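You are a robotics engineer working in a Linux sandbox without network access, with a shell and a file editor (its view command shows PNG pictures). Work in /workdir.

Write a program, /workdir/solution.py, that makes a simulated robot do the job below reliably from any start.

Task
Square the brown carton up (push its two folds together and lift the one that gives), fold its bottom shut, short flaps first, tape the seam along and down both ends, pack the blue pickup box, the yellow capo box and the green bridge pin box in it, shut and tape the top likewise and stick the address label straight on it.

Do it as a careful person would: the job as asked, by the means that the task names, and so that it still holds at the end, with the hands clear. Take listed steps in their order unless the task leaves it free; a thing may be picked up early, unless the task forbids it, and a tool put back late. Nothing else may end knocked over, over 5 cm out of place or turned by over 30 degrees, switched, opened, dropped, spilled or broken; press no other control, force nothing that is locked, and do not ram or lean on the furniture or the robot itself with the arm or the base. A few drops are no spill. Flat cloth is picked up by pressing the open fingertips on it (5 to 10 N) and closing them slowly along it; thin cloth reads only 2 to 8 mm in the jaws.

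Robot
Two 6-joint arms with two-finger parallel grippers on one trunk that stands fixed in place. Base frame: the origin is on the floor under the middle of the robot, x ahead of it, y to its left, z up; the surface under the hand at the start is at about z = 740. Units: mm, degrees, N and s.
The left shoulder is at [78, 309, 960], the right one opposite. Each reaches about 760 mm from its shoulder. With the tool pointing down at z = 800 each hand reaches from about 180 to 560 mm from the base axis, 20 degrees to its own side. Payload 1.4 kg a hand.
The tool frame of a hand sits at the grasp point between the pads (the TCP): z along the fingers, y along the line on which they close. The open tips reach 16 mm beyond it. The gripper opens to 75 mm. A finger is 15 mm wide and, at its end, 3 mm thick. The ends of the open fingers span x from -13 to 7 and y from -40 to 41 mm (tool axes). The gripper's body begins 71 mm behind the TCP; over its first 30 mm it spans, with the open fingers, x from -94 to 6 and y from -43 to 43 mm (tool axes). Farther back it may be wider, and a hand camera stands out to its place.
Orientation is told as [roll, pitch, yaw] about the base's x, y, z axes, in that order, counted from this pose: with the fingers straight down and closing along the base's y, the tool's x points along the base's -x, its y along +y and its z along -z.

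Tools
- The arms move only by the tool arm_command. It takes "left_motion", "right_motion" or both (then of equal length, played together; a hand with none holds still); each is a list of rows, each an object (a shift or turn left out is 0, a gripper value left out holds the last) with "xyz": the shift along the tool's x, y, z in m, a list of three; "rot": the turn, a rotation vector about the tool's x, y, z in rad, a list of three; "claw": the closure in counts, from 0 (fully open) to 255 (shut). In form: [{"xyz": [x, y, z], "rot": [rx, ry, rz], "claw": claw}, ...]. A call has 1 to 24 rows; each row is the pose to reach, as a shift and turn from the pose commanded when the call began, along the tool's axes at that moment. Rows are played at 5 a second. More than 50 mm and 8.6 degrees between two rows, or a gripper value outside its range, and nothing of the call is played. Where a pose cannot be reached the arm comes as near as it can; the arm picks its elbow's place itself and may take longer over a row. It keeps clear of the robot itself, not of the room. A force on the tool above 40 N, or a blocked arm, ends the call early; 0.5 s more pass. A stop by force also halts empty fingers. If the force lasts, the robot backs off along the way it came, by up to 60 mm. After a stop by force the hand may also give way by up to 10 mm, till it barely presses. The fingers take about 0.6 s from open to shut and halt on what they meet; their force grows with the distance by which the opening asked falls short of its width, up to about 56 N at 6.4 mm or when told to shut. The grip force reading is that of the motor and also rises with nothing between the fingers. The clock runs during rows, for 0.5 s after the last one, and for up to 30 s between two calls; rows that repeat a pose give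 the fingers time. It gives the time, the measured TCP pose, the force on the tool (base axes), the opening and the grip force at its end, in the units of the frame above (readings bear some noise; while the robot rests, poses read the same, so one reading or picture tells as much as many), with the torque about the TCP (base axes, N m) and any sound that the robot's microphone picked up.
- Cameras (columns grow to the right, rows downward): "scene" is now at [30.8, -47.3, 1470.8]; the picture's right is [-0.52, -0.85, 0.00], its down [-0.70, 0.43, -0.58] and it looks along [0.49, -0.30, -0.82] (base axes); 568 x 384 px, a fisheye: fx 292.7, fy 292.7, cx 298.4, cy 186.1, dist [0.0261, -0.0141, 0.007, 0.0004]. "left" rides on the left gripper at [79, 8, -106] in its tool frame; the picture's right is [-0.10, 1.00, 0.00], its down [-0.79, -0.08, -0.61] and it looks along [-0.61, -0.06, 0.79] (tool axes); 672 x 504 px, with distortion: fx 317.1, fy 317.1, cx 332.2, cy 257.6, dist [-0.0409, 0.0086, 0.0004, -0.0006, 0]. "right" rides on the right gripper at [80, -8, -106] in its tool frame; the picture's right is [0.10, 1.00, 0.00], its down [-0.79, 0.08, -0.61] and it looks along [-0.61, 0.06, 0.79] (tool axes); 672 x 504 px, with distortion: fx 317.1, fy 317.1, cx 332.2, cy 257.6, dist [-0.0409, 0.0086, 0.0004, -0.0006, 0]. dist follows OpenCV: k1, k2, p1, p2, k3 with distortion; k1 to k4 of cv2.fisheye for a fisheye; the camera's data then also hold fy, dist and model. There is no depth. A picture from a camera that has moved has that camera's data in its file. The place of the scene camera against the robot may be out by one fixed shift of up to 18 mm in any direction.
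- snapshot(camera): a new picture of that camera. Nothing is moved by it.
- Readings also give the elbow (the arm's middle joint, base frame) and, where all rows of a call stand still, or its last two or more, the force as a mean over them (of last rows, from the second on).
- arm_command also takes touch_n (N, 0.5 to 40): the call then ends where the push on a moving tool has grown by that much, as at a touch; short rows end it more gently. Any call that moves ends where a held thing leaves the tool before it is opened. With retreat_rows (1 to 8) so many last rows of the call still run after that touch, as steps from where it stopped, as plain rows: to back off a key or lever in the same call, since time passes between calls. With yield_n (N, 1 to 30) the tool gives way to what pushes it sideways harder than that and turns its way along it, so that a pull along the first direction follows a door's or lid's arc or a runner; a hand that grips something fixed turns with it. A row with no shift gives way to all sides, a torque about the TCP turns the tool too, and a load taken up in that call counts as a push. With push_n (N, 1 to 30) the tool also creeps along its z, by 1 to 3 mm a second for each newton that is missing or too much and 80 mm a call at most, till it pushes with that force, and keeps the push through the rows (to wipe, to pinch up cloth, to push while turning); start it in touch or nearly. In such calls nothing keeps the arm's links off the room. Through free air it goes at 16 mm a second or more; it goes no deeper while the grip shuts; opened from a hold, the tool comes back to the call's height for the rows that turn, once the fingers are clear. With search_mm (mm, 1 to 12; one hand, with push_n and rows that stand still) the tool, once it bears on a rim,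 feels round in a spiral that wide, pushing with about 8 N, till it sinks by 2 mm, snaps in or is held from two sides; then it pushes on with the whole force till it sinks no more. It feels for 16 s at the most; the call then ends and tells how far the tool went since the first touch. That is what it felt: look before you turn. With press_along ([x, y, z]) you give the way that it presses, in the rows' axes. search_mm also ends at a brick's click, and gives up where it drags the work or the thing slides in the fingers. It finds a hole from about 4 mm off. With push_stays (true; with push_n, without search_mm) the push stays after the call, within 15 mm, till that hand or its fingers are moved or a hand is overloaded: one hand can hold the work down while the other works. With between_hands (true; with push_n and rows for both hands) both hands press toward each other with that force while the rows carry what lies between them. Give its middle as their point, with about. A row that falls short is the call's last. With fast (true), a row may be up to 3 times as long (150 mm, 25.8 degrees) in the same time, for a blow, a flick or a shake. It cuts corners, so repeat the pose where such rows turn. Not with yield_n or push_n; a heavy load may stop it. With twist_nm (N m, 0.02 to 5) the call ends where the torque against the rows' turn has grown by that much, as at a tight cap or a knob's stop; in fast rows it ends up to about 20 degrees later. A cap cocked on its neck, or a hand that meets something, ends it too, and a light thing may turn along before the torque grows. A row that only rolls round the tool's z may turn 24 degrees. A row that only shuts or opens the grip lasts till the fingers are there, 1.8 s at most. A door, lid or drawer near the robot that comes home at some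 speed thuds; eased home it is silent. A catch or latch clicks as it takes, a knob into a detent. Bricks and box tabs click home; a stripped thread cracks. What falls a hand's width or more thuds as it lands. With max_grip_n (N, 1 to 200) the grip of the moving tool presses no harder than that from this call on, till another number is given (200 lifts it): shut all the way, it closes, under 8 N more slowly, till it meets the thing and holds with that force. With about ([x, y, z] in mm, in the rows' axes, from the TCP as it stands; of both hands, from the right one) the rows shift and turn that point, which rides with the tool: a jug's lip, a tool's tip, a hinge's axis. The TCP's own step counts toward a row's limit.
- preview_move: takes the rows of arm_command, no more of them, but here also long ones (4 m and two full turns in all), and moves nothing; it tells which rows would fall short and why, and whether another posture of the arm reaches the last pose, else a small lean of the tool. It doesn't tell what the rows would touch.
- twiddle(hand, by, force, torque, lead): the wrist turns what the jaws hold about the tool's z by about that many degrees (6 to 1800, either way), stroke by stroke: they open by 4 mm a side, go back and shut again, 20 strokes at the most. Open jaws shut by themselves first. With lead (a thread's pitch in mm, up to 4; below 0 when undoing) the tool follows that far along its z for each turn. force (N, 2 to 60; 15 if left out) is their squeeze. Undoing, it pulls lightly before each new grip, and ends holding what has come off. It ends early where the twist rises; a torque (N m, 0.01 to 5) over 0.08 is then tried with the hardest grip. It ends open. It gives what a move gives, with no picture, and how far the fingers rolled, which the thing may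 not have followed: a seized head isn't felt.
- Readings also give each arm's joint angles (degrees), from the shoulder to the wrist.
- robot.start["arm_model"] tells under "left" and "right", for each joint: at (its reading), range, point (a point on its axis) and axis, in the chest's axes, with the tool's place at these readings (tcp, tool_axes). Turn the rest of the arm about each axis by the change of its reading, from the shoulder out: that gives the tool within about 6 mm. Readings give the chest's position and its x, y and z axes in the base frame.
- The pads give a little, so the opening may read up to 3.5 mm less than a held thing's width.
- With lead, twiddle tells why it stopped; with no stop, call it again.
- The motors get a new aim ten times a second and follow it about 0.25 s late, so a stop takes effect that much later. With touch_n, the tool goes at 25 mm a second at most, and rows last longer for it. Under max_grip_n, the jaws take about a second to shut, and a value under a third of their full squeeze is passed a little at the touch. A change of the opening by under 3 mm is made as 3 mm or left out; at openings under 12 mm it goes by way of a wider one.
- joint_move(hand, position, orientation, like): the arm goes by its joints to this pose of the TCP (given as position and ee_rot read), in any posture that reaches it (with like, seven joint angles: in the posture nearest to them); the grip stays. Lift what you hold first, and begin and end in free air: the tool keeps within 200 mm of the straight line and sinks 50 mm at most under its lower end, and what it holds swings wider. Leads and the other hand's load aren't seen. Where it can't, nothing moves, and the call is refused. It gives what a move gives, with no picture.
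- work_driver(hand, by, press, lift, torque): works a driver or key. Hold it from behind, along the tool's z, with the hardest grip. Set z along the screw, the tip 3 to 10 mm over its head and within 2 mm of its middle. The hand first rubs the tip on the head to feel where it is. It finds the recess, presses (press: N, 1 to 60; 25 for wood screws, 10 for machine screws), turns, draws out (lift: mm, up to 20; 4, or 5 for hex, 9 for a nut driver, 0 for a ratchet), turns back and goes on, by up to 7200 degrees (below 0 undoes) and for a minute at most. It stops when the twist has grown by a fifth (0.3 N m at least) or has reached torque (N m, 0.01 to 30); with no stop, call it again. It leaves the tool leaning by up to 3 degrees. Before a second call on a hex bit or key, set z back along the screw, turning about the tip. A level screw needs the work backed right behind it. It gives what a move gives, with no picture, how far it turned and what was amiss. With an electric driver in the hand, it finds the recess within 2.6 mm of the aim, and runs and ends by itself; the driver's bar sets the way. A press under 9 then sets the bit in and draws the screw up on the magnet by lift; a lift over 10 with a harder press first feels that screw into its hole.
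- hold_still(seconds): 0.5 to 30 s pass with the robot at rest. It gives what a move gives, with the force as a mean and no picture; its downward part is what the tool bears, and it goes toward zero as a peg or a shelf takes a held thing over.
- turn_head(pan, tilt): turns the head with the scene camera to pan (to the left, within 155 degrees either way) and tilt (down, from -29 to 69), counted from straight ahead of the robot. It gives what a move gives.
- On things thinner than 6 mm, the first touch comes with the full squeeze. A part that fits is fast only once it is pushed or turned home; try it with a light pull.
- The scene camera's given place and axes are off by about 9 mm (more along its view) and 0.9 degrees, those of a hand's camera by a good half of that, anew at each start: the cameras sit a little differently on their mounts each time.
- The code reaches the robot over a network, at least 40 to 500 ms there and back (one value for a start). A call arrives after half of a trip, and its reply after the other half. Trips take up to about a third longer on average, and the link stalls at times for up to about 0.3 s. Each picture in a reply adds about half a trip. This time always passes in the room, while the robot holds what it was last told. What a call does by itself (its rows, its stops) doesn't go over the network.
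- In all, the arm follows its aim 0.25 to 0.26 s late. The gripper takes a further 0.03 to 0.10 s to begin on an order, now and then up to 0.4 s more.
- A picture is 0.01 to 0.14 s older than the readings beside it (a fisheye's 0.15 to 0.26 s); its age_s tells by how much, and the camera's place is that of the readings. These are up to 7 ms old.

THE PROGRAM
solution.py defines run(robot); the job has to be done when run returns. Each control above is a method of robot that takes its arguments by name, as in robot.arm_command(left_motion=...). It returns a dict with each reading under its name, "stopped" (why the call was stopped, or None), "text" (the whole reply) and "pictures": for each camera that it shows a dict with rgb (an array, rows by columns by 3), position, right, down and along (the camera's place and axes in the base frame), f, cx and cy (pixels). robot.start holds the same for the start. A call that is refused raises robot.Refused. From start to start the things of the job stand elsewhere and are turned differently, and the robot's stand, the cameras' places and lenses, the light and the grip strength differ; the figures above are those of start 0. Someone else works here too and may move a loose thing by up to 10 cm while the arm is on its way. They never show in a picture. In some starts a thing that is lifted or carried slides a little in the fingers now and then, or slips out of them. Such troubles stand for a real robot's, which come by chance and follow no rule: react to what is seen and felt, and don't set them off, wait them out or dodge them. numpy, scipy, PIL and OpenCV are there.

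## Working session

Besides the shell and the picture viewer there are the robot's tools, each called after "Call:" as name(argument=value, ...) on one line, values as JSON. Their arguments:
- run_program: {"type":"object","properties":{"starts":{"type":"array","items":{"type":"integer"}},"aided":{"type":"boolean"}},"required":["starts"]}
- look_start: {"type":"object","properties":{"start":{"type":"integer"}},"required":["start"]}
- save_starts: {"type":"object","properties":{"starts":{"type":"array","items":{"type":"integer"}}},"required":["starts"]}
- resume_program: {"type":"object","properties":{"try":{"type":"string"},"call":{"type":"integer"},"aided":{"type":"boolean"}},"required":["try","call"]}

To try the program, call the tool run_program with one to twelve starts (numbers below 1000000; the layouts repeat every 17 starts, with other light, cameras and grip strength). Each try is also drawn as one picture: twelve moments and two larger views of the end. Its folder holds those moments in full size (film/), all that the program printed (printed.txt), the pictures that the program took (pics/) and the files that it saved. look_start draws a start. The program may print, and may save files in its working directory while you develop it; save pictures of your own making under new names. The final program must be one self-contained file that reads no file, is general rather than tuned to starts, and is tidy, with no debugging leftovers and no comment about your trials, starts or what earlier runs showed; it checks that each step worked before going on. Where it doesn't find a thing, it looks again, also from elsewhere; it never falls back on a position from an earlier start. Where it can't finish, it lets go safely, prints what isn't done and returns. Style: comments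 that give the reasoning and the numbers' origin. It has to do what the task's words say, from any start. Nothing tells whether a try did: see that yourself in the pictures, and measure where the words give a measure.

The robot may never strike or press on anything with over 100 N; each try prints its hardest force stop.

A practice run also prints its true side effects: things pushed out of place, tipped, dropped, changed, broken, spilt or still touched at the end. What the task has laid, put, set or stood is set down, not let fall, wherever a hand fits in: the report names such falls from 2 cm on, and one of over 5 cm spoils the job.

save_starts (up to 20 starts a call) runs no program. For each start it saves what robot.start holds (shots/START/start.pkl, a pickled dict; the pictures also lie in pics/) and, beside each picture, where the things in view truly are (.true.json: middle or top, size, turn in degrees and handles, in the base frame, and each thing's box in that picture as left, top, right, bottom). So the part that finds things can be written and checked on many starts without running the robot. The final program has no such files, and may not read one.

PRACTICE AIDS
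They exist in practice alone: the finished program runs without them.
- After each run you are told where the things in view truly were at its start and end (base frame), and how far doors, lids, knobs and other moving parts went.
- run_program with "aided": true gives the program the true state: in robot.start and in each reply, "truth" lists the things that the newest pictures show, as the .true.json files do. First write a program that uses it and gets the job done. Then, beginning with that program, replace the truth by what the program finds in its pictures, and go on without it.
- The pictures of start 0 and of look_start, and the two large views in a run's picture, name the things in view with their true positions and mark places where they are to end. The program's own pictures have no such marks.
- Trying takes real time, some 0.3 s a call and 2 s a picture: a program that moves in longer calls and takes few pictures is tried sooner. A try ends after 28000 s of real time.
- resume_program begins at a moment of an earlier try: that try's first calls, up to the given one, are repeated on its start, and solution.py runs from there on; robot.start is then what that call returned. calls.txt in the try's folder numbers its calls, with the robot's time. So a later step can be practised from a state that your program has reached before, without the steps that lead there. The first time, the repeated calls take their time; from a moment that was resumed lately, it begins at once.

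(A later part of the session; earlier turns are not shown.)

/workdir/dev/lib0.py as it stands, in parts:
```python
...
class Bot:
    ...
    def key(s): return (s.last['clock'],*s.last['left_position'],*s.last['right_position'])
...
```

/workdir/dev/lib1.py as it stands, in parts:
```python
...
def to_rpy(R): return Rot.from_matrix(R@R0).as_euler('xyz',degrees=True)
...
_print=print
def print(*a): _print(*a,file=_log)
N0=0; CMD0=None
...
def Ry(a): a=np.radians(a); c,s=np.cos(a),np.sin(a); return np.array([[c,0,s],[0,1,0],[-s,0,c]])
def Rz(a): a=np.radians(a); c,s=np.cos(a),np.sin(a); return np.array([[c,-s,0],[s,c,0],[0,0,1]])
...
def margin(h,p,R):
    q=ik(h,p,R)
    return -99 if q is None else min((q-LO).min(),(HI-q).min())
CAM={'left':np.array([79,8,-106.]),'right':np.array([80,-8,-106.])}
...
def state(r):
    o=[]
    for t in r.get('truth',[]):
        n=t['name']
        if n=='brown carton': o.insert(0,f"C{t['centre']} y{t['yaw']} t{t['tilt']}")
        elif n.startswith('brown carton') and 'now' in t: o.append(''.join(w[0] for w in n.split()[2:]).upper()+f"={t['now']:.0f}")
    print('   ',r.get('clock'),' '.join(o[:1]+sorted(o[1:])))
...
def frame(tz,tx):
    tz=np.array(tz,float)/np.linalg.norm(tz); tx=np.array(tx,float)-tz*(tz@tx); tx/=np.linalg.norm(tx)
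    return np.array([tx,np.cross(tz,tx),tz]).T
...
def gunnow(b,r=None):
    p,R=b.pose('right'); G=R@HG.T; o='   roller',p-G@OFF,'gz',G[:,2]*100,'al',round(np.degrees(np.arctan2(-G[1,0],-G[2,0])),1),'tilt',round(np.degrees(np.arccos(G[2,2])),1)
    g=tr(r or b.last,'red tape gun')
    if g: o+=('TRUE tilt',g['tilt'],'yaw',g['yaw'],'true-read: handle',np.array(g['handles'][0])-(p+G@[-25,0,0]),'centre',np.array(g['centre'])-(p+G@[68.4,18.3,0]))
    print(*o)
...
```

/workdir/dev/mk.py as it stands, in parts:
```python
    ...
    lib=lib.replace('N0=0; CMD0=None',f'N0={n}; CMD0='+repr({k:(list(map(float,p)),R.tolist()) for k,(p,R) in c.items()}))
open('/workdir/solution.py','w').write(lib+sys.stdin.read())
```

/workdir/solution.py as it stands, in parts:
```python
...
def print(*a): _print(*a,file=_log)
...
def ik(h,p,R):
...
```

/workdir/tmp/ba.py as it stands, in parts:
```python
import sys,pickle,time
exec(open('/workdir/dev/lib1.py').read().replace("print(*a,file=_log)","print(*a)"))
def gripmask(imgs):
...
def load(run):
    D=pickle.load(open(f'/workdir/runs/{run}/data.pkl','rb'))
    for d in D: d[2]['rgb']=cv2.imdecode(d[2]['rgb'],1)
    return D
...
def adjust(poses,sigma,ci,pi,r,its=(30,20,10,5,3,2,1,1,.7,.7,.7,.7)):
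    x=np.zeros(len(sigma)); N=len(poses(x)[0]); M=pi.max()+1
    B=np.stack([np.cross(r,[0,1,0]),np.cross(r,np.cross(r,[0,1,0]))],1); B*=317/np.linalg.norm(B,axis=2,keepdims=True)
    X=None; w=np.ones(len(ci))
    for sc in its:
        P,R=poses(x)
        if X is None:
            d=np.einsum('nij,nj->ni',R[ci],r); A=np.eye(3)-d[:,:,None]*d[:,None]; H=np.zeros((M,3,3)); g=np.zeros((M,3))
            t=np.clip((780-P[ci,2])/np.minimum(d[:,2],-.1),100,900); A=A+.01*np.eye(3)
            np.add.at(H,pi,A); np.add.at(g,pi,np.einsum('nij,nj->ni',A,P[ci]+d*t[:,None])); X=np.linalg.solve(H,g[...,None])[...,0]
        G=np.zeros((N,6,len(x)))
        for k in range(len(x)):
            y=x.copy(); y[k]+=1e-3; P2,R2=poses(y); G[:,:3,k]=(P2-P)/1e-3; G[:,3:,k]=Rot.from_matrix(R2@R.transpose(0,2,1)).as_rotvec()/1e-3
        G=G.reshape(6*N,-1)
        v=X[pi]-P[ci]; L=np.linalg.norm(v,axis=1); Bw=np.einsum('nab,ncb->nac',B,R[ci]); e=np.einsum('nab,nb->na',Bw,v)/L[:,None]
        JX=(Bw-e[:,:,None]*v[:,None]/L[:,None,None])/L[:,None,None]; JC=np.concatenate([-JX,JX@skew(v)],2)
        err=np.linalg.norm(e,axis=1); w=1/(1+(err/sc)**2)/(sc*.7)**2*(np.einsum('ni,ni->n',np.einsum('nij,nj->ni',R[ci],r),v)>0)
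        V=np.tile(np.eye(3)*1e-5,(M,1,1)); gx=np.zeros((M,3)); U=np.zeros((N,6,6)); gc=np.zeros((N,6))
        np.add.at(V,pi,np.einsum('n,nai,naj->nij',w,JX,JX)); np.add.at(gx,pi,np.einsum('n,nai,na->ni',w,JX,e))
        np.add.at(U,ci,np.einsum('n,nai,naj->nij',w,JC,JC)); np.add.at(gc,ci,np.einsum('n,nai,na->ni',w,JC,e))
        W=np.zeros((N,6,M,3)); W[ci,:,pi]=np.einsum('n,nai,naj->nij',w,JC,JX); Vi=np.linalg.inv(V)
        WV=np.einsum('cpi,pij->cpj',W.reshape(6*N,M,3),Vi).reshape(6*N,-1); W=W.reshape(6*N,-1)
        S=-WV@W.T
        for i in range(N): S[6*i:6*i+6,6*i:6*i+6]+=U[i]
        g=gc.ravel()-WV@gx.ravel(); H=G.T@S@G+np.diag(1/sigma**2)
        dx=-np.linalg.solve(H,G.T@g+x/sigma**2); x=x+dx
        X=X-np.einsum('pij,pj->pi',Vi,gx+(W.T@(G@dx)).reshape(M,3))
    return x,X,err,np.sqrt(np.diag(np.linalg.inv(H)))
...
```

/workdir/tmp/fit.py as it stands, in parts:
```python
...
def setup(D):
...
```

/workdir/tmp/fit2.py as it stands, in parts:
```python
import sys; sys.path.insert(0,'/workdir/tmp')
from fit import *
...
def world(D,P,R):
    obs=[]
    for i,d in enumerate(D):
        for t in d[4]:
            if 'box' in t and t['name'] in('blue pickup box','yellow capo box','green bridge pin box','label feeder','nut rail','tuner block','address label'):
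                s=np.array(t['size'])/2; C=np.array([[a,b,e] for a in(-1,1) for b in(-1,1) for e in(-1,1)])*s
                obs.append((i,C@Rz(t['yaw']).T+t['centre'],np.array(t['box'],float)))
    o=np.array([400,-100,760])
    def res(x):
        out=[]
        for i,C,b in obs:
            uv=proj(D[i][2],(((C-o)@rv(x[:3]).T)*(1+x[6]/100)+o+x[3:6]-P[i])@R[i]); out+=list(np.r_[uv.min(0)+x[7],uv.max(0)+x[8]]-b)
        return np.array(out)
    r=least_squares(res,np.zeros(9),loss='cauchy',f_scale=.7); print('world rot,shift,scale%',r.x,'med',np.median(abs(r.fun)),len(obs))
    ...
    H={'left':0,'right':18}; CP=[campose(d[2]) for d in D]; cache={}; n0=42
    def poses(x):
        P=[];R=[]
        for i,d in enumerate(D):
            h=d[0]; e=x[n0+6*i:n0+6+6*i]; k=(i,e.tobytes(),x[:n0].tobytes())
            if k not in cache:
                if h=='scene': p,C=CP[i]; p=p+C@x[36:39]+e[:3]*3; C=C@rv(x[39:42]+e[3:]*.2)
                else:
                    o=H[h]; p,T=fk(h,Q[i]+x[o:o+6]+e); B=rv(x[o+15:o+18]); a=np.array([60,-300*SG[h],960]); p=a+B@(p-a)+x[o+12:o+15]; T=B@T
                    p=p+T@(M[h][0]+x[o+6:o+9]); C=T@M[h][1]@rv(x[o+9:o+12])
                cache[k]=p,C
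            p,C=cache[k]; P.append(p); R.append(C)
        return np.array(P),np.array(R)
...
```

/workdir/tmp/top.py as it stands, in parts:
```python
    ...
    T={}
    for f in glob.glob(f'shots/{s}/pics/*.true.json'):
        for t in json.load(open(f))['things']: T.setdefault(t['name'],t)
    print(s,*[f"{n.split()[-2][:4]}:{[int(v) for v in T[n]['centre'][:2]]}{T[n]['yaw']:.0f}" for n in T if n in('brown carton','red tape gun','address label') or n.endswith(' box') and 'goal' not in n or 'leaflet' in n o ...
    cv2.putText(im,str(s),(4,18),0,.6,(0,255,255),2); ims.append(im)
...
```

```bash
cd /workdir
cat > tmp/fr.py <<'E'
import sys; sys.path.insert(0,'/workdir/tmp')
from fit import *
src=open('/workdir/runs/029_start11/solution.py').read(); exec(src[src.index('def poses'):src.index('def run')])
np.set_printoptions(precision=2,linewidth=150)
for run in sys.argv[1:]:
    D=load(run); Q,M=setup(D)
    for h in('left','right'):
        C=np.array([ik(h,*p) for p in poses(h,22,1)]); G=np.array([Q[i] for i in range(len(D)) if D[i][0]==h])
        mv=np.diff(C,axis=0); e=(G-C)[1:]; o=[]
        for j in range(6):
            up,dn=e[mv[:,j]>4,j],e[mv[:,j]<-4,j]; o.append([(dn.mean()-up.mean())/2,(dn.mean()+up.mean())/2,np.r_[up-up.mean(),dn-dn.mean()].std()])
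        o=np.array(o).T; print(run,h,'band',o[0],'bias',o[1],'sd',o[2])
        if run.endswith('11') and h=='left': print(np.c_[mv[:,[1,2,3]],e[:,[1,2,3]],C[1:,1:4]])
E
python tmp/fr.py 029_start11 029_start10 029_start3
```

```text
029_start11 left band [0.23 0.65 0.57 0.53 0.52 0.28] bias [ 0.06  0.07 -0.19  0.22  0.06  0.03] sd [0.22 0.29 0.42 0.37 0.19 0.21]
[[  3.92   7.12 -16.01  -0.37  -1.11   1.    19.3  100.33  36.89]
 [-13.85  15.64  -1.65   0.97  -0.96   0.71   5.45 115.97  35.25]
 [ 11.93 -32.69  31.72  -0.7    0.41  -0.21  17.37  83.28  66.97]
 [ 18.78 -18.5   -6.45  -0.26  -0.79   1.56  36.16  64.78  60.52]
 [-29.17  48.04 -20.02   0.85  -0.67   0.52   6.99 112.82  40.49]
 [ 17.11 -30.34  18.37  -0.51   0.81  -0.78  24.1   82.49  58.86]
 [-17.27  30.73  -3.38   0.17  -0.02   0.51   6.83 113.22  55.48]
 [-15.08  14.   -17.97   0.52  -0.5    0.49  -8.25 127.22  37.51]
 [  8.18 -11.2   -4.85  -0.42   1.06   0.07  -0.06 116.03  32.65]
 [ -3.45   7.54  -4.44   0.93  -0.86   0.68  -3.51 123.56  28.22]
 [ 12.67 -13.    24.75  -0.6    0.32  -0.22   9.15 110.56  52.97]
 [  1.1   -1.63 -14.84  -0.57   0.13   1.01  10.25 108.93  38.12]
 [  9.63 -14.2   16.82  -0.65   0.4   -0.17  19.88  94.73  54.94]
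 [ 15.47 -19.88  13.41  -0.98   0.79  -0.2   35.35  74.85  68.35]
 [ -7.35   9.15   0.03   1.28  -0.99   0.24  28.    84.    68.38]
 [-28.93  23.81  -8.65   0.92  -1.05   0.7   -0.93 107.81  59.73]
 [-11.37  13.91 -23.46   0.97  -1.12   0.9  -12.3  121.72  36.27]
 [ -0.05  10.86  13.87   0.61  -0.46  -0.64 -12.34 132.58  50.14]
 [ 36.69 -39.48  14.5   -0.54   0.42  -0.65  24.35  93.09  64.64]
 [-32.59  24.63  -6.44   0.62  -0.57   0.53  -8.25 117.72  58.2 ]
 [ -7.96 -15.88  13.03   0.18  -0.01   0.43 -16.21 101.84  71.23]]
029_start11 right band [0.19 0.67 0.59 0.53 0.5  0.47] bias [ 0.12  0.04  0.18 -0.16  0.03  0.15] sd [0.22 0.24 0.52 0.39 0.14 0.24]
029_start10 left band [0.23 0.59 0.55 0.38 0.42 0.52] bias [-0.03 -0.05 -0.02  0.02 -0.1   0.11] sd [0.14 0.26 0.28 0.21 0.19 0.22]
029_start10 right band [0.18 0.6  0.53 0.42 0.56 0.27] bias [-0.01 -0.03  0.13  0.07 -0.1  -0.01] sd [0.1  0.2  0.17 0.16 0.17 0.2 ]
029_start3 left band [0.18 0.72 0.77 0.52 0.45 0.54] bias [-0.1  -0.2   0.27 -0.09 -0.06 -0.04] sd [0.23 0.2  0.33 0.28 0.18 0.19]
029_start3 right band [0.28 0.56 0.44 0.34 0.54 0.37] bias [ 0.08 -0.01 -0.05  0.19  0.12  0.18] sd [0.22 0.25 0.32 0.37 0.18 0.28]
```

```bash
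cd /workdir
cat > tmp/lay.py <<'E'
import json,glob,pickle,numpy as np
exec(open('/workdir/dev/lib1.py').read().replace("print(*a,file=_log)","print(*a)"))
L={}
for s in range(17):
    T={}
    for f in glob.glob(f'shots/{s}/pics/*.true.json'):
        for t in json.load(open(f))['things']: T.setdefault(t['name'],t)
    L[s]=T
pickle.dump(L,open('tmp/layouts.pkl','wb'))
for s,T in L.items():
    c=T['brown carton']; R=Rz(c['yaw']); o=np.array(c['centre'])
    out=f"{s:2d} C({o[0]:.0f},{o[1]:.0f},{c['yaw']:.0f}) "
    for n in('blue pickup box','yellow capo box','green bridge pin box','address label','label feeder','red tape gun','carton leaflet'):
        t=T.get(n)
        if t: p=R.T@(np.array(t['centre'])-o); out+=f"{n.split()[-1][:3] if 'box' not in n else n[0]}({p[0]:.0f},{p[1]:.0f},{(t['yaw']-c['yaw']+180)%360-180:.0f}) "
    t=T.get('nut rail'); out+=f"edge~{t['centre'][0]-56:.0f}" if t else ''
    print(out)
print([ (s,T['carton leaflet']) for s,T in L.items() if 'carton leaflet' in T][:2]); print([(s,T['red tape gun']['centre'],T['red tape gun']['yaw']) for s,T in L.items() if 'red tape gun' in T])
E
python tmp/lay.py; python tmp/top.py 2>&1 | tail -3; tail -12 tmp/top.py
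```

```text
 0 C(316,-141,-73) b(-232,55,106) y(-208,190,-179) g(-92,184,-92) lab(-155,314,-2) 
14 pick:[295, 3]-89 capo:[406, 24]98 pin:[549, 9]3 addr:[658, 91]-104
15 brow:[468, -122]-87 pick:[350, 36]-111 capo:[468, 64]122 pin:[558, 87]-106 addr:[715, 47]-61
16 brow:[455, -85]-79 pick:[288, 241]101 capo:[369, 109]133 pin:[414, 230]-61 addr:[660, 143]-98
    im=cv2.remap(np.ascontiguousarray(c['rgb'][...,::-1]),(c['f']*td*Q[...,0]/r+c['cx']).astype('f4'),(c['fy']*td*Q[...,1]/r+c['cy']).astype('f4'),cv2.INTER_LINEAR)
    im=(255*(im/255.)**.7).astype('u1')
    px=lambda x,y:(int((450-y)/3.3),int((800-x)/3.3))
    for x in range(200,800,100): cv2.line(im,px(x,450),px(x,420),(0,255,255),1)
    for y in (300,0,-300): cv2.line(im,px(100,y),px(140,y),(0,255,255),1)
    T={}
    for f in glob.glob(f'shots/{s}/pics/*.true.json'):
        for t in json.load(open(f))['things']: T.setdefault(t['name'],t)
    print(s,*[f"{n.split()[-2][:4]}:{[int(v) for v in T[n]['centre'][:2]]}{T[n]['yaw']:.0f}" for n in T if n in('brown carton','red tape gun','address label') or n.endswith(' box') and 'goal' not in n or 'leaflet' in n or 'card' in n and 'yaw' in T[n]])
    cv2.putText(im,str(s),(4,18),0,.6,(0,255,255),2); ims.append(im)
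ims.append(ims[0]*0)
cv2.imwrite('tmp/a.png',np.vstack([np.hstack(ims[i:i+3]) for i in range(0,18,3)]))Traceback (most recent call last):
  File "/workdir/tmp/lay.py", line 11, in <module>
    c=T['brown carton']; R=Rz(c['yaw']); o=np.array(c['centre'])
      ~^^^^^^^^^^^^^^^^
KeyError: 'brown carton'
```

```bash
cd /workdir; cat > tmp/views.py <<'E'
exec(open('/workdir/dev/lib1.py').read().replace("print(*a,file=_log)","print(*a)"))
def aim(h,eye,target,roll):
    d=np.array(target,float)-eye; d/=np.linalg.norm(d)
    R=frame(d,-Z)@Rz(roll)@Ry(20)
    return np.array(eye,float)-R@CAM[h],R
V={'left':[((230,330,1090),(560,200,740),45),((200,200,1000),(600,60,760),-10),((250,250,1130),(560,0,760),-60),((300,200,1060),(520,-150,760),-20),
   ((260,100,1110),(540,-120,760),40),((200,30,1020),(620,-120,780),75),((240,-20,1100),(560,40,740),20),((300,100,1080),(440,100,740),-35),((220,120,960),(640,-100,800),10)],
 'right':[((230,-480,1080),(560,-400,740),-45),((200,-330,1000),(600,-220,780),10),((250,-380,1130),(560,-180,760),60),((300,-280,1060),(520,60,760),20),
   ((260,-180,1110),(540,20,760),-40),((200,-100,1020),(620,-60,780),-75),((240,-40,1100),(560,-140,760),-20),((290,-100,1080),(460,60,740),35),((220,-200,960),(640,-80,800),-10)]}
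for h in V:
    for v in V[h]:
        p,R=aim(h,*v); print(h,p,to_rpy(R),ik(h,p,R),round(margin(h,p,R)))
E
python tmp/views.py
```

```text
left [ 315.8  261.3 1016.1] [ 31.2 -13.5 -64.6] [ 24.9 -23.9 121.5  52.3 105.7 -40.2] 36
left [321.6 156.1 971.4] [-11.3 -39.5  -7.1] [ 27.7 -21.8 131.   29.9  92.1  15.8] 44
left [ 354.1  203.2 1062.8] [-39.7  -6.4  16.1] [-2.6  0.7 93.6 68.9 53.1 16.8] 19
left [ 371.2   97.  1016.7] [-18.8 -30.9 -35.8] [ 23.6   6.7  92.9  53.8  65.2 -11.6] 34
left [ 325.3    9.8 1038.3] [ 28.5 -15.9 -77.1] [ 58.7  14.1  80.   61.8 112.1 -19.1] 26
left [292.9 -44.3 961.8] [ 58.4  -3.  -85. ] [ 76.5  28.1  92.   43.6 147.  -15.8] 31
left [ 351.3  -20.  1028.2] [ 14.1 -19.8  -9.4] None -99
left [381.2 115.2 976.5] [-12.6   1.3  32.6] [20.6 17.8 86.1 66.7 81.4 54.1] 21
left [329.8  46.2 953.6] [ 14.9 -50.1 -42.4] [ 52.3  -7.4 130.1   9.4 112.4   6.9] 45
right [ 324.4 -423.  1005.6] [-30.9 -13.2  56.7] [-18.7 -22.8 123.6  46.1  86.6 -70.7] 42
right [ 325.8 -294.2  975.6] [ 11.7 -41.1   2.9] [ -9.3 -27.5 133.3  35.7  70.4  -9.7] 42
right [ 357.1 -346.2 1058.7] [ 37.9  -5.1 -22. ] [-27.9  12.9  79.4  87.2  51.8  -7.5] 1
right [ 373.  -177.8 1016. ] [ 18.6 -30.4  35.2] [ 10.    3.8  95.4  60.8  60.5 -24.9] 27
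right [ 328.6  -92.7 1036.8] [-27.8 -15.1  74.3] [ 50.    0.4  95.8  58.6 109.3 -24.9] 29
right [307.3 -49.9 959.3] [-57.2  -2.4  70.7] [ 68.9  20.6 102.2  52.  147.1  -3.3] 31
right [ 354.3  -53.9 1033.3] [-15.  -22.1   2.9] [ 46.6  29.9  54.5  90.2 116.   45.4] -2
right [375.  -41.6 996. ] [19.2 -8.8 10.2] [31.2 25.1 71.8 68.  75.2 21.5] 20
right [ 342.8 -149.7  951. ] [-14.3 -48.7  30.3] [ 37.4 -19.3 138.8  13.2 109.6   5. ] 36
```

```bash
mkdir -p /workdir/src; cd /workdir; cat > src/a_core.py <<'E'
import itertools
import pickle  #dev

import cv2
import numpy as np
from scipy.optimize import least_squares
from scipy.spatial.transform import Rotation

X, Y, Z = np.eye(3)
NONE = np.zeros(3)
TABLE = 740.0


class Trouble(Exception):
    """A step did not come off, and going on would do harm."""


# ---------------------------------------------------------------- geometry

def unit(v):
    return np.asarray(v, float) / np.linalg.norm(v)


def cosd(a):
    return np.cos(np.radians(a))


def sind(a):
    return np.sin(np.radians(a))


def atan2d(y, x):
    return np.degrees(np.arctan2(y, x))


def wrap(a, period=360):
    return (a + period / 2) % period - period / 2


def rot_x(a):
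    c, s = cosd(a), sind(a)
    return np.array([[1, 0, 0], [0, c, -s], [0, s, c]])


def rot_y(a):
    c, s = cosd(a), sind(a)
    return np.array([[c, 0, s], [0, 1, 0], [-s, 0, c]])


def rot_z(a):
    c, s = cosd(a), sind(a)
    return np.array([[c, -s, 0], [s, c, 0], [0, 0, 1]])


def turn(vector):
    """The rotation about a vector by its length in degrees."""
    return cv2.Rodrigues(np.radians(np.asarray(vector, float)))[0]


def turn_of(R):
    return np.degrees(Rotation.from_matrix(R).as_rotvec())


def rpy(roll, pitch, yaw):
    """Tool axes for the robot's roll, pitch and yaw (all 0: fingers down)."""
    return rot_z(yaw) @ rot_y(pitch) @ rot_x(roll) @ np.diag([-1.0, 1.0, -1.0])


def axes(z, x):
    """Axes with this z, and with x as near the given one as can be."""
    z = unit(z)
    x = unit(x - z * (z @ x))
    return np.column_stack([x, np.cross(z, x), z])


def cross_matrix(v):
    return np.cross(np.eye(3), v[..., None, :])


# -------------------------------------------------------------------- arms

# Lengths in mm, from robot.start["arm_model"] and matched to the pose readings.
UPPER_ARM, FOREARM, WRIST_LINK = 264.0, np.array([245.0, 0, 60]), 74.0
WRIST_TO_TCP = np.array([44.0, 0, 166.3])           # in tool axes
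TOOL_IN_WRIST = np.array([[0, 0, 1.0], [0, 1, 0], [-1, 0, 0]])
JOINT_LOW = np.array([-148, -88, 2, -88, 2, -118.0])
JOINT_HIGH = np.array([173, 118, 175, 88, 178, 118.0])
# The joints are springs (N m/rad: torque read over lag) with dry friction, which leaves
# each of them short of its aim by this many degrees.
JOINT_SPRING = np.array([80, 80, 80, 10, 10, 10.0])
JOINT_STICK = np.array([0.2, 0.62, 0.56, 0.42, 0.48, 0.36])
TIP = 16.0          # the fingertips reach so far beyond the TCP
OPEN = 75.0


class Pose:
    """A place of the tool, with what it is to exert there: a force (N) and a moment (N m)."""

    def __init__(self, p, R, force=NONE, moment=NONE):
        self.p, self.R = np.array(p, float), R
        self.force, self.moment = np.array(force, float), np.array(moment, float)

    def shifted(self, by):
        return Pose(self.p + by, self.R, self.force, self.moment)

    def pushing(self, force, at=None):
        """The same place with one more force, which acts at the given point."""
        lever = NONE if at is None else (at - self.p) / 1000
        return Pose(self.p, self.R, self.force + force, self.moment + np.cross(lever, force))

    def toward(self, other, t):
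        R = self.R @ turn(t * turn_of(self.R.T @ other.R))
        return Pose(self.p + t * (other.p - self.p), R, self.force + t * (other.force - self.force),
                    self.moment + t * (other.moment - self.moment))

    def apart(self, other):
        return np.linalg.norm(other.p - self.p), np.linalg.norm(turn_of(self.R.T @ other.R))


def tip_at(point, R):
    return Pose(point - TIP * R[:, 2], R)


class Arm:
    """One arm: its geometry, its errors as calibrated, and what it was last told."""

    def __init__(self, name):
        self.name, self.side = name, 1 if name == "right" else -1
        self.base = np.array([60.0, -300 * self.side, 960])
        self.offset, self.shift = np.zeros(6), np.zeros(3)      # true = read + these
        self.camera = None                  # the hand camera's place and axes in the tool frame
        self.q = self.width = None          # joints and opening as read
        self.told = None                    # the commanded pose, from which the rows count
        self.goal = None                    # where the tool is meant to be, truly
        self.heading, self.trim = np.zeros(6), np.zeros(6)

    def chain(self, q):
        """Points on the six joint axes, the axes, and the tool's pose, for ideal joints."""
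        R = rot_z(self.side * q[0])
        points, along = [self.base, self.base + 20 * R[:, 0]], [self.side * Z, R[:, 1]]
        for angle, link in ((q[1], UPPER_ARM * Z), (q[2] - 90, FOREARM), (q[3], WRIST_LINK * X)):
            R = R @ rot_y(angle)
            points.append(points[-1] + R @ link)
            along.append(R[:, 1])
        along[-1] = -self.side * R[:, 2]
        R = R @ rot_z(-self.side * (q[4] - 90))
        points.append(points[-1])
        along.append(self.side * R[:, 0])
        R = R @ rot_x(self.side * q[5]) @ TOOL_IN_WRIST
        return np.array(points), np.array(along), Pose(points[-1] + R @ WRIST_TO_TCP, R)

    def solve(self, p, R):
        """Ideal joints for a pose, elbow up; far outside the limits where it is out of reach."""
        wrist = p - R @ WRIST_TO_TCP - self.base
        yaw = atan2d(wrist[1], wrist[0])
        M = rot_z(-yaw) @ R @ TOOL_IN_WRIST.T
        swing, dip = np.degrees(np.arcsin(np.clip(M[1, 0], -1, 1))), atan2d(-M[2, 0], M[0, 0])
        M = rot_z(-swing) @ rot_y(-dip) @ M
        out = np.hypot(wrist[0], wrist[1]) - 20 - WRIST_LINK * cosd(dip)
        up = wrist[2] + WRIST_LINK * sind(dip)
        span = np.hypot(out, up)
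        cosine = (UPPER_ARM ** 2 + span ** 2 - FOREARM @ FOREARM) / (2 * UPPER_ARM * span)
        if abs(cosine) > 1:
            return JOINT_HIGH + 30 + 100 * (abs(cosine) - 1)
        shoulder = 90 - atan2d(up, out) - np.degrees(np.arccos(cosine))
        forearm = atan2d(FOREARM[2], FOREARM[0]) - atan2d(up - UPPER_ARM * cosd(shoulder),
                                                          out - UPPER_ARM * sind(shoulder))
        return np.array([self.side * yaw, shoulder, forearm - shoulder + 90, dip - forearm,
                         90 - self.side * swing, self.side * atan2d(M[2, 1], M[1, 1])])

    def pose_at(self, q):
        """The tool's true pose where the joints read q."""
        return self.chain(q + self.offset)[2].shifted(self.shift)

    def joints_for(self, pose):
        """What the joints read when the tool is truly at this pose."""
        return self.solve(pose.p - self.shift, pose.R) - self.offset

    @property
    def pose(self):
        return self.pose_at(self.q)

    def jacobian(self, q):
        points, along, tool = self.chain(q)
        return np.hstack([np.cross(along, (tool.p - points) / 1000), along]).T

    def wind_up(self, pose, q):
        """How far the joints must be told beyond q for their springs to exert the pose's load."""
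        if not (pose.force.any() or pose.moment.any()):
            return np.zeros(6)
        return np.degrees(self.jacobian(q).T @ np.r_[pose.force, pose.moment] / JOINT_SPRING)

    def room(self, pose):
        """Degrees left to the nearest joint limit, at the pose and at the command for it."""
        q = self.joints_for(pose)
        both = np.array([q, q + self.wind_up(pose, q)])
        return min((both - JOINT_LOW).min(), (JOINT_HIGH - both).min())

    def command_for(self, pose):
        """The pose to command so that the tool comes to this one, with its load and friction."""
        q = self.joints_for(pose)
        step = q - self.joints_for(self.goal)
        self.heading = np.clip(self.heading + step / 0.15, -1, 1)
        self.goal = pose
        q = q + self.wind_up(pose, q) + JOINT_STICK * self.heading + self.trim
        return self.chain(np.clip(q, JOINT_LOW + 0.3, JOINT_HIGH - 0.3))[2]

    def line(self, poses, speed, spin=35.0):
        """Rows from the present goal straight through the poses, at so many mm and degrees a second."""
        rows, last = [], self.goal
        for pose in poses:
            mm, degrees = last.apart(pose)
            newtons = np.linalg.norm(pose.force - last.force)
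            n = int(np.ceil(max(5 * mm / speed, 5 * degrees / spin, newtons / 2.5, 1e-6)))
            rows += [last.toward(pose, (i + 1) / n) for i in range(n)]
            last = pose
        return rows

    def swing(self, first, last, step=38.0, angle=7.0):
        """Rows from one pose to another with all joints turning evenly."""
        a, b = self.joints_for(first), self.joints_for(last)
        probe = [self.pose_at(a + (b - a) * t) for t in np.linspace(0, 1, 9)]
        gaps = np.array([p.apart(q) for p, q in zip(probe, probe[1:])]).max(0)
        n = int(np.ceil(8 * max(gaps[0] / step, gaps[1] / angle, 1e-6)))
        rows = []
        for t in np.arange(1, n + 1) / n:
            at, load = self.pose_at(a + (b - a) * t), first.toward(last, t)
            rows.append(Pose(at.p, at.R, load.force, load.moment))
        return rows


def claw(width):
    return int(np.clip(round(255 * (1 - width / OPEN)), 0, 255))


class Body:
    """The robot, moved in true poses."""

    def __init__(self, robot):
        self.robot = robot
        self.left, self.right = self.arms = Arm("left"), Arm("right")
        self.head = (NONE, np.eye(3))       # the scene camera's error, in its own axes
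        self.take(robot.start)
        self.start_afresh()

    def take(self, reply):
        self.reply = reply
        for arm in self.arms:
            read = Pose(reply[arm.name + "_position"], rpy(*reply[arm.name + "_ee_rot"]))
            arm.q, arm.width = arm.solve(read.p, read.R), reply[arm.name + "_grip_width"]

    def start_afresh(self):
        """At the start and after any stop, both arms count their rows from where they are read."""
        for arm in self.arms:
            arm.told, arm.goal = arm.chain(arm.q)[2], arm.pose
            arm.heading, arm.trim = np.zeros(6), np.zeros(6)

    def play(self, paths, widths=None, **options):
        """Plays a list of poses for each arm, together. Tells whether they ran to their end."""
        count = max(len(path) for path in paths.values())
        for arm, path in paths.items():
            if min(arm.room(pose) for pose in path) < -2:
                raise Trouble(f"the {arm.name} arm cannot reach")
        last, rows = {arm: arm.told for arm in paths}, []
        for i in range(count):
            row = {arm: arm.command_for(path[min(i, len(path) - 1)]) for arm, path in paths.items()}
            gaps = np.array([last[arm].apart(row[arm]) for arm in paths]).max(0)
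            n = int(max(gaps[0] / 48, gaps[1] / 8.3)) + 1       # a row may be 50 mm and 8.6 degrees
            rows += [{arm: last[arm].toward(row[arm], (k + 1) / n) for arm in paths} for k in range(n)]
            last = row
        for first in range(0, len(rows), 24):
            motions = {}
            for arm in paths:
                poses, old = [row[arm] for row in rows[first:first + 24]], arm.told
                grip = {"claw": claw(widths[arm])} if widths and arm in widths else {}
                motions[arm.name + "_motion"] = [
                    {"xyz": (old.R.T @ (pose.p - old.p) / 1000).tolist(),
                     "rot": np.radians(turn_of(old.R.T @ pose.R)).tolist(), **grip} for pose in poses]
                arm.told = poses[-1]
            self.take(self.robot.arm_command(**motions, **options))
            DEV.moved(self, paths)  #dev
            if self.reply["stopped"]:
                self.start_afresh()
                return False
        return True

    def move(self, goals, speed=150.0, spin=35.0, widths=None, **options):
        """Moves arms in straight lines, each to a pose or through a list of them."""
        paths = {arm: arm.line(goal if isinstance(goal, list) else [goal], speed, spin)
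                 for arm, goal in goals.items()}
        return self.play(paths, widths, **options)

    def settle(self, *arms, within=1.2):
        """Takes out what the joints still lack of their goals; for tools that touch nothing."""
        for _ in range(4):
            off = [arm for arm in arms if max(np.array(arm.pose.apart(arm.goal)) * [1, 2]) > within]
            if not off:
                break
            for arm in off:
                error = arm.joints_for(arm.goal) - arm.q
                worth = abs(error) > 0.08
                # A joint that overshot has to cross its whole friction band first.
                arm.trim += worth * error * np.where(error * arm.heading > 0, 1.0, 0.4)
                arm.heading = np.where(worth, np.sign(error), arm.heading)
            self.play({arm: [arm.goal] * 2 for arm in off})

    def grip(self, widths, **options):
        self.play({arm: [arm.goal] * 4 for arm in widths}, widths, **options)

    def look(self, camera):
        picture = self.robot.snapshot(camera=camera)
        DEV.looked(self, camera, picture)  #dev
        return View(picture["pictures"][camera], self, camera)
E
cat > src/b_view.py <<'E'


# ----------------------------------------------------------------- cameras

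def finger_points(width, side):
    """Corners of one finger in the tool frame: a wedge from its thin end to its root."""
    return np.array([[x, side * (width / 2 + y), z]
                     for z, xs, ys in ((TIP, (-8, 7), (0, 3)), (-62, (-80, 7), (0, 33)))
                     for x in xs for y in ys])


PALM = np.array(list(itertools.product((-94, 10), (-48, 48), (-95, -62))), float)


class View:
    """A picture with the true place of its camera."""

    def __init__(self, picture, body, camera):
        self.rgb, self.name, self.body = picture["rgb"], camera, body
        self.K = np.array([[picture["f"], 0, picture["cx"]], [0, picture["fy"], picture["cy"]], [0, 0, 1]])
        self.dist, self.fisheye = np.array(picture["dist"], float), picture["model"] == "fisheye"
        u, _, v = np.linalg.svd(np.column_stack([picture["right"], picture["down"], picture["along"]]))
        self.given = Pose(picture["position"], u @ v)
        self.arm = {"left": body.left, "right": body.right}.get(camera)
        if self.arm:
            self.q, self.width = self.arm.q, self.arm.width
            if self.arm.camera is None:
                tool = self.arm.chain(self.q)[2]
                self.arm.camera = (tool.R.T @ (self.given.p - tool.p), tool.R.T @ self.given.R)
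        self.place()

    def place(self, play=np.zeros(6)):
        """Works out the camera's pose from the calibration; play is this picture's own error."""
        if self.arm:
            carrier, (p, R) = self.arm.pose_at(self.q + play), self.arm.camera
        else:
            carrier, (p, R) = Pose(self.given.p + 3 * play[:3], self.given.R @ turn(play[3:] / 4)), self.body.head
        self.p, self.R = carrier.p + carrier.R @ p, carrier.R @ R

    def rays(self, pixels):
        """Unit directions of pixels, in the camera's axes."""
        undistort = cv2.fisheye.undistortPoints if self.fisheye else cv2.undistortPoints
        flat = undistort(np.array(pixels, float).reshape(-1, 1, 2), self.K, self.dist)[:, 0]
        rays = np.column_stack([flat, np.ones(len(flat))])
        return rays / np.linalg.norm(rays, axis=1, keepdims=True)

    def lens(self, v):
        """Pixels of points given in the camera's axes."""
        k = self.dist
        if self.fisheye:
            r = np.hypot(v[..., 0], v[..., 1]) + 1e-9
            a = np.arctan2(r, v[..., 2])
            s = a * (1 + k[0] * a ** 2 + k[1] * a ** 4 + k[2] * a ** 6 + k[3] * a ** 8) / r
            x, y = v[..., 0] * s, v[..., 1] * s
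        else:
            depth = np.maximum(v[..., 2], 0.3 * np.linalg.norm(v, axis=-1))
            a, b = v[..., 0] / depth, v[..., 1] / depth
            r = a * a + b * b
            s = 1 + k[0] * r + k[1] * r ** 2 + k[4] * r ** 3
            x = a * s + 2 * k[2] * a * b + k[3] * (r + 2 * a * a)
            y = b * s + k[2] * (r + 2 * b * b) + 2 * k[3] * a * b
        return np.stack([self.K[0, 0] * x + self.K[0, 2], self.K[1, 1] * y + self.K[1, 2]], -1)

    def pixels(self, points):
        return self.lens((points - self.p) @ self.R)

    def clear(self):
        """Mask of the pixels that the camera's own hand leaves free."""
        mask = np.full(self.rgb.shape[:2], 255, np.uint8)
        if self.arm:
            p, R = self.arm.camera
            for part in (PALM, finger_points(self.width, 1), finger_points(self.width, -1)):
                hull = cv2.convexHull(self.lens((part - p) @ R).astype(np.int32))
                cv2.fillConvexPoly(mask, hull, 0)
            mask = cv2.erode(mask, np.ones((21, 21), np.uint8))
        return mask


# ------------------------------------------------------------- calibration
# The hands are up to 6 degrees and 2 cm from where they are read. Nearly all of that is fixed for
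# a start: a zero error in each joint, a shift of each arm, and the seats of the cameras. These are
# the values that make the same spots of the room agree in pictures from many postures.

def common_spots(views):
    """Spots seen in three or more pictures: each sighting's picture, spot and ray."""
    sift, found = cv2.SIFT_create(2500, contrastThreshold=0.015, enable_precise_upscale=True), []
    for view in views:
        keys, marks = sift.detectAndCompute(cv2.cvtColor(view.rgb, cv2.COLOR_RGB2GRAY), view.clear())
        pixels = np.round([key.pt for key in keys], 2)
        found.append((pixels, view.rays(pixels), np.sqrt(marks / marks.sum(1, keepdims=True))))
    parent = {}

    def root(a):
        while parent.setdefault(a, a) != a:
            a = parent[a]
        return a

    for i, j in itertools.combinations(range(len(views)), 2):
        (pix_a, ray_a, mark_a), (pix_b, ray_b, mark_b) = found[i], found[j]
        if not (views[i].arm or views[j].arm):
            continue
        alike = mark_a @ mark_b.T
        a, b = np.arange(len(alike)), alike.argmax(1)
        best, mutual = alike[a, b], alike.argmax(0)[b] == a
        alike[a, b] = 0
        normal = np.cross(ray_a @ views[i].R.T, views[j].p - views[i].p)
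        miss = abs((normal * (ray_b[b] @ views[j].R.T)).sum(1)) / np.linalg.norm(normal, axis=1)
        # Lowe's ratio of 0.8, and rays that meet within what the uncalibrated arms allow.
        keep = mutual & (1 - best < 0.64 * (1 - alike.max(1))) & (miss < 0.25)
        a, b = a[keep], b[keep]
        if len(a) < 15:
            continue
        agree = cv2.findEssentialMat(ray_a[a, :2] / ray_a[a, 2:], ray_b[b, :2] / ray_b[b, 2:], np.eye(3),
                                     cv2.RANSAC, 0.995, 1.2 / 317, maxIters=300)[1]
        if agree is not None and agree.sum() >= 15:
            for m, n in zip(a[agree[:, 0] > 0], b[agree[:, 0] > 0]):
                parent[root((i, *pix_a[m]))] = root((j, *pix_b[n]))
    groups = {}
    for sighting in parent:
        groups.setdefault(root(sighting), []).append(sighting)
    groups = [g for g in groups.values() if len({s[0] for s in g}) == len(g) >= 3]
    if len(groups) < 100:
        raise Trouble("the cameras see too little to calibrate the arms")
    picture = np.array([s[0] for g in groups for s in g])
    spot = np.array([k for k, g in enumerate(groups) for _ in g])
    rays = np.array([views[s[0]].rays(s[1:])[0] for g in groups for s in g])
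    return picture, spot, rays


def calibrate(body, views):
    """Bundle adjustment of the arms' and cameras' errors. Returns the spots and their miss in pixels."""
    picture, spot, rays = common_spots(views)
    n, m = len(views), spot.max() + 1
    seats = [arm.camera for arm in body.arms]
    # Expected sizes: joint zeros, arm shift, camera seat (mm, degrees); scene camera; play per picture.
    spread = np.r_[[.4, .4, .4, 3, 3, 3, 10, 10, 10, 3, 3, 3, .35, .35, .35] * 2,
                   [9, 9, 9, .6, .6, .6], [.1, .1, .1, .2, .2, .2] * n]

    def cameras(x):
        for arm, (p, R), e in zip(body.arms, seats, x[:30].reshape(2, 15)):
            arm.offset, arm.shift, arm.camera = e[:6], e[6:9], (p + e[9:12], R @ turn(e[12:]))
        body.head = (x[30:33], turn(x[33:36]))
        for view, play in zip(views, x[36:].reshape(n, 6)):
            view.place(play)
        return np.array([view.p for view in views]), np.array([view.R for view in views])

    def total(index, size, values):
        out = np.zeros((size,) + values.shape[1:])
        np.add.at(out, index, values)
        return out

    x = np.zeros(len(spread))
    P, R = cameras(x)
    across = np.stack([np.cross(rays, Y), np.cross(rays, np.cross(rays, Y))], 1)
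    across *= 317 / np.linalg.norm(across, axis=2, keepdims=True)       # a miss then counts in pixels
    way = np.einsum("nij,nj->ni", R[picture], rays)
    guess = P[picture] + way * np.clip((TABLE + 40 - P[picture, 2]) / np.minimum(way[:, 2], -.1), 100, 900)[:, None]
    off_ray = 1.01 * np.eye(3) - way[:, :, None] * way[:, None]
    spots = np.linalg.solve(total(spot, m, off_ray), total(spot, m, off_ray @ guess[..., None]))[..., 0]
    for scale in (30, 20, 10, 5, 3, 2, 1, 1, .7, .7, .7, .7):           # ever less is forgiven
        chain = np.zeros((n, 6, len(x)))
        for k in range(42):     # the pictures' own errors don't interact, so six trials serve them all
            step = np.zeros(len(x))
            step[k if k < 36 else slice(k, None, 6)] = 1e-2
            P2, R2 = cameras(x + step)
            rate = np.hstack([P2 - P, np.radians(turn_of(R2 @ R.transpose(0, 2, 1)))]) / 1e-2
            chain[np.arange(n), :, k if k < 36 else k + 6 * np.arange(n)] = rate
        chain = chain.reshape(6 * n, -1)
        v = spots[spot] - P[picture]
        far = np.linalg.norm(v, axis=1)[:, None, None]
        world = across @ R[picture].transpose(0, 2, 1)
        miss = world @ v[..., None] / far
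        by_spot = (world - miss * v[:, None] / far) / far
        by_camera = np.concatenate([-by_spot, by_spot @ cross_matrix(v)], 2)
        weight = 2 / (scale ** 2 + (miss ** 2).sum(1, keepdims=True))
        spot_t, camera_t = (weight * by_spot).transpose(0, 2, 1), (weight * by_camera).transpose(0, 2, 1)
        inverse = np.linalg.inv(total(spot, m, spot_t @ by_spot) + 1e-5 * np.eye(3))
        pull = total(spot, m, spot_t @ miss)
        link = np.zeros((n, 6, m, 3))
        link[picture, :, spot] = camera_t @ by_spot
        linked = np.einsum("cpi,pij->cpj", link.reshape(6 * n, m, 3), inverse).reshape(6 * n, -1)
        link = link.reshape(6 * n, -1)
        normal = -linked @ link.T           # the spots are eliminated (Schur complement)
        for i, block in enumerate(total(picture, n, camera_t @ by_camera)):
            normal[6 * i:6 * i + 6, 6 * i:6 * i + 6] += block
        slope = total(picture, n, camera_t @ miss).ravel() - linked @ pull.ravel()
        step = -np.linalg.solve(chain.T @ normal @ chain + np.diag(spread ** -2), chain.T @ slope + x / spread ** 2)
        x = x + step
        spots = spots - (inverse @ (pull + (link.T @ chain @ step).reshape(m, 3, 1)))[..., 0]
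        P, R = cameras(x)
    DEV.note('calib', x[:36].round(2).tolist(), 'play', x[36:].reshape(n, 6).std(0).round(2), m, np.bincount(picture))  #dev
    return spots, np.median(np.linalg.norm(miss, axis=1))


def aimed(eye, target, roll, arm):
    """The pose at which a hand camera at the eye has the target just clear of the fingertips."""
    R = axes(np.subtract(target, eye), -Z) @ rot_z(roll) @ rot_y(20)
    return Pose(eye - R @ [80, -8 * arm.side, -106], R)


# Eye, target and roll of the pictures for the calibration: all at least 20 cm above the table, toward
# the printed things on it, with the wrists turned every way.
SURVEY = {
    "left": [((230, 330, 1090), (560, 200, 740), 45), ((200, 200, 1000), (600, 60, 760), -10),
             ((250, 250, 1130), (560, 0, 760), -60), ((300, 200, 1060), (520, -150, 760), -20),
             ((300, 100, 1080), (440, 100, 740), -35), ((230, 30, 1080), (560, 20, 740), 25),
             ((260, 100, 1110), (540, -120, 760), 40), ((200, 30, 1020), (620, -120, 780), 75),
             ((220, 120, 980), (640, -100, 800), 10)],
    "right": [((230, -480, 1080), (560, -400, 740), -45), ((200, -330, 1000), (600, -220, 780), 10),
              ((240, -380, 1100), (560, -180, 760), 55), ((300, -280, 1060), (520, 60, 760), 20),
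              ((290, -100, 1080), (460, 60, 740), 35), ((220, -80, 1060), (560, -140, 760), -25),
              ((260, -180, 1110), (540, 20, 760), -40), ((200, -100, 1020), (620, -60, 780), -75),
              ((220, -200, 980), (640, -80, 800), -10)]}
E
cat > dev/devlib.py <<'E'


import os, time, warnings
warnings.simplefilter('ignore')
np.set_printoptions(precision=1, suppress=True, linewidth=200)
class Dev:
    """development hooks: logging, state saving for resume"""
    def __init__(s):
        s.f = open('log.txt', 'w', buffering=1) if os.path.exists('.link') else None
        s.n = 0; s.truth = {}; s.states = {}; s.pics = []; s.keep = False; s.t0 = time.time(); s.quiet = False
    def note(s, *a): print(*a, file=s.f)
    def hook(s, robot):
        dev = s
        class Proxy:
            start = robot.start; Refused = robot.Refused
            def __getattr__(p, name):
                def g(**kw):
                    dev.n += 1; r = getattr(robot, name)(**kw); dev.eat(r); return r
                return g
        s.eat(robot.start); return Proxy()
    def eat(s, r):
        for t in r.get('truth', []): s.truth[t['name']] = dict(t, n=s.n)
    def moved(s, b, paths):
        r = b.reply
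        if r['stopped']: s.note(s.n, 'STOP', r['stopped'], [l for l in r['text'].split('\n') if ':' not in l[:30] or 'short' in l][:3])
        extra = [l for l in r['text'].split('\n') if any(w in l for w in ('sound', 'heard', 'short', 'clear of'))]
        if extra: s.note(s.n, 'TEXT', extra)
        if not s.quiet:
            for a in paths: s.note(s.n, a.name[0], 'goal', a.goal.p, 'err', a.pose.p - a.goal.p, turn_of(a.pose.R @ a.goal.R.T), 'F', a.goal.force, r[a.name + '_contact_force'], 'w', a.width)
        s.save(b)
    def save(s, b):
        s.states[s.n] = pickle.dumps(dict(head=b.head, truth=s.truth, extra=getattr(s, 'extra', None), arms=[{k: (('P', v.__dict__) if isinstance(v, Pose) else v) for k, v in a.__dict__.items()} for a in b.arms]))
        pickle.dump(s.states, open('states.pkl', 'wb'))
    def restore(s, b):
        if RESUME is None: return False
        import base64
        s.n = RESUME[0]; d = pickle.loads(base64.b64decode(RESUME[1])); b.head = d['head']; s.truth = {**d['truth'], **s.truth}; s.extra = d['extra']
        for a, v in zip(b.arms, d['arms']):
            for k, x in v.items(): setattr(a, k, Pose(**x[1]) if isinstance(x, tuple) and isinstance(x[0], str) else x)
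        return True
    def looked(s, b, cam, r):
        c = r['pictures'][cam]; k = 1 if cam == 'scene' else -1
        cv2.imwrite(f'v{s.n:03d}{cam[0]}.jpg', c['rgb'][::k, ::k, ::-1], [1, 93])
        d = dict(c); d['rgb'] = cv2.imencode('.png', c['rgb'])[1]
        pickle.dump(dict(n=s.n, cam=cam, pic=d, reply={k: v for k, v in b.reply.items() if k not in ('pictures', 'truth', 'text')}, truth=r.get('truth'),
                         cal=([(a.offset, a.shift, a.camera) for a in b.arms], b.head)), open(f'p{s.n:03d}.pkl', 'wb'))
    def state(s):
        o = []
        for n, t in s.truth.items():
            if t['n'] < s.n - 2: continue
            if n == 'brown carton': o.insert(0, f"C{t['centre']} y{t['yaw']} t{t['tilt']}")
            elif n.startswith('brown carton') and 'now' in t: o.append(''.join(w[0] for w in n.split()[2:]).upper() + f"={t['now']:.0f}")
        s.note('   ', s.n, ' '.join(o[:1] + sorted(o[1:])))
RESUME = None
DEV = Dev()
E
cat > dev/b.py <<'E'
# b.py [run call] < experiment : build solution.py from src/*.py + dev hooks + the experiment on stdin
import sys,pickle,glob,base64
lib=''.join(open(f).read() for f in sorted(glob.glob('/workdir/src/*.py')))+open('/workdir/dev/devlib.py').read()
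if len(sys.argv)>2:
    h=pickle.load(open(f'/workdir/runs/{sys.argv[1]}/states.pkl','rb')); n=int(sys.argv[2])
    lib=lib.replace('RESUME = None',f'RESUME = ({n}, {base64.b64encode(h[n])!r})')
open('/workdir/solution.py','w').write(lib+sys.stdin.read())
E
cat > dev/off.py <<'E'
# offline helper: from off import *  (library + loaders of saved pictures)
import glob,sys
exec(''.join(open(f).read() for f in sorted(glob.glob('/workdir/src/*.py')))+open('/workdir/dev/devlib.py').read())
class Fake:
    def __init__(s,reply): s.start=reply
def recs(run): return [pickle.load(open(f,'rb')) for f in sorted(glob.glob(f'/workdir/runs/{run}/p[0-9]*.pkl'))]
def view_of(d,b=None,cal=False):
    b=b or Body(Fake(d['reply'])); b.take(d['reply'])
    if cal:
        for a,c in zip(b.arms,d['cal'][0]): a.offset,a.shift,a.camera=c
        b.head=d['cal'][1]
    p=dict(d['pic']); p['rgb']=cv2.imdecode(p['rgb'],1); return View(p,b,d['cam'])
E
python dev/b.py <<'E'
def stowed(arm): return Pose([90,-560*arm.side,950],rpy(0,0,-120 if arm.side>0 else 85))
def run(robot):
    b=Body(DEV.hook(robot)); views=[]
    b.take(b.robot.turn_head(pan=-15,tilt=55))
    b.play({a:a.swing(a.goal,stowed(a)) for a in b.arms})
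    views.append(b.look('scene'))
    for a in b.arms:
        for eye,target,roll in SURVEY[a.name]:
            b.play({a:a.swing(a.goal,aimed(eye,target,roll,a))+[aimed(eye,target,roll,a)]}); views.append(b.look(a.name))
        b.play({a:a.swing(a.goal,stowed(a))})
    views.append(b.look('scene'))
    t=time.time(); spots,miss=calibrate(b,views); DEV.note('miss',miss,'time',time.time()-t,t-DEV.t0)
    pickle.dump(DEV.truth,open('truth.pkl','wb'))
E
cd dev; python - <<'E'
from off import *
for a in (Arm('left'),Arm('right')):
    print([round(a.room(aimed(*v,a))) for v in SURVEY[a.name]])
    P=[Pose([90,-560*a.side,950],rpy(0,0,-120 if a.side>0 else 85))]; P=P+[aimed(*v,a) for v in SURVEY[a.name]]+P
    rows=sum([a.swing(p,q) for p,q in zip(P,P[1:])],[]); X_=np.array([r.p for r in rows]); print(len(rows),X_.min(0),X_.max(0), abs(a.pose_at(a.joints_for(P[3])).p-P[3].p).max())
print(cross_matrix(np.array([[1,2,3.]]))@np.array([0,1,0.]),np.cross([1,2,3],[0,1,0]))
E
```

```text
[36, 44, 19, 34, 21, 7, 26, 31, 50]
112 [ 90.  -45.3 940.2] [ 403.5  561.2 1062.9] 2.2737367544323206e-13
[42, 42, 9, 27, 20, 16, 29, 31, 41]
110 [  90.  -560.   942.7] [ 379.3  -41.6 1036.8] 5.684341886080802e-14
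[[-3.  0.  1.]] [-3  0  1]
```

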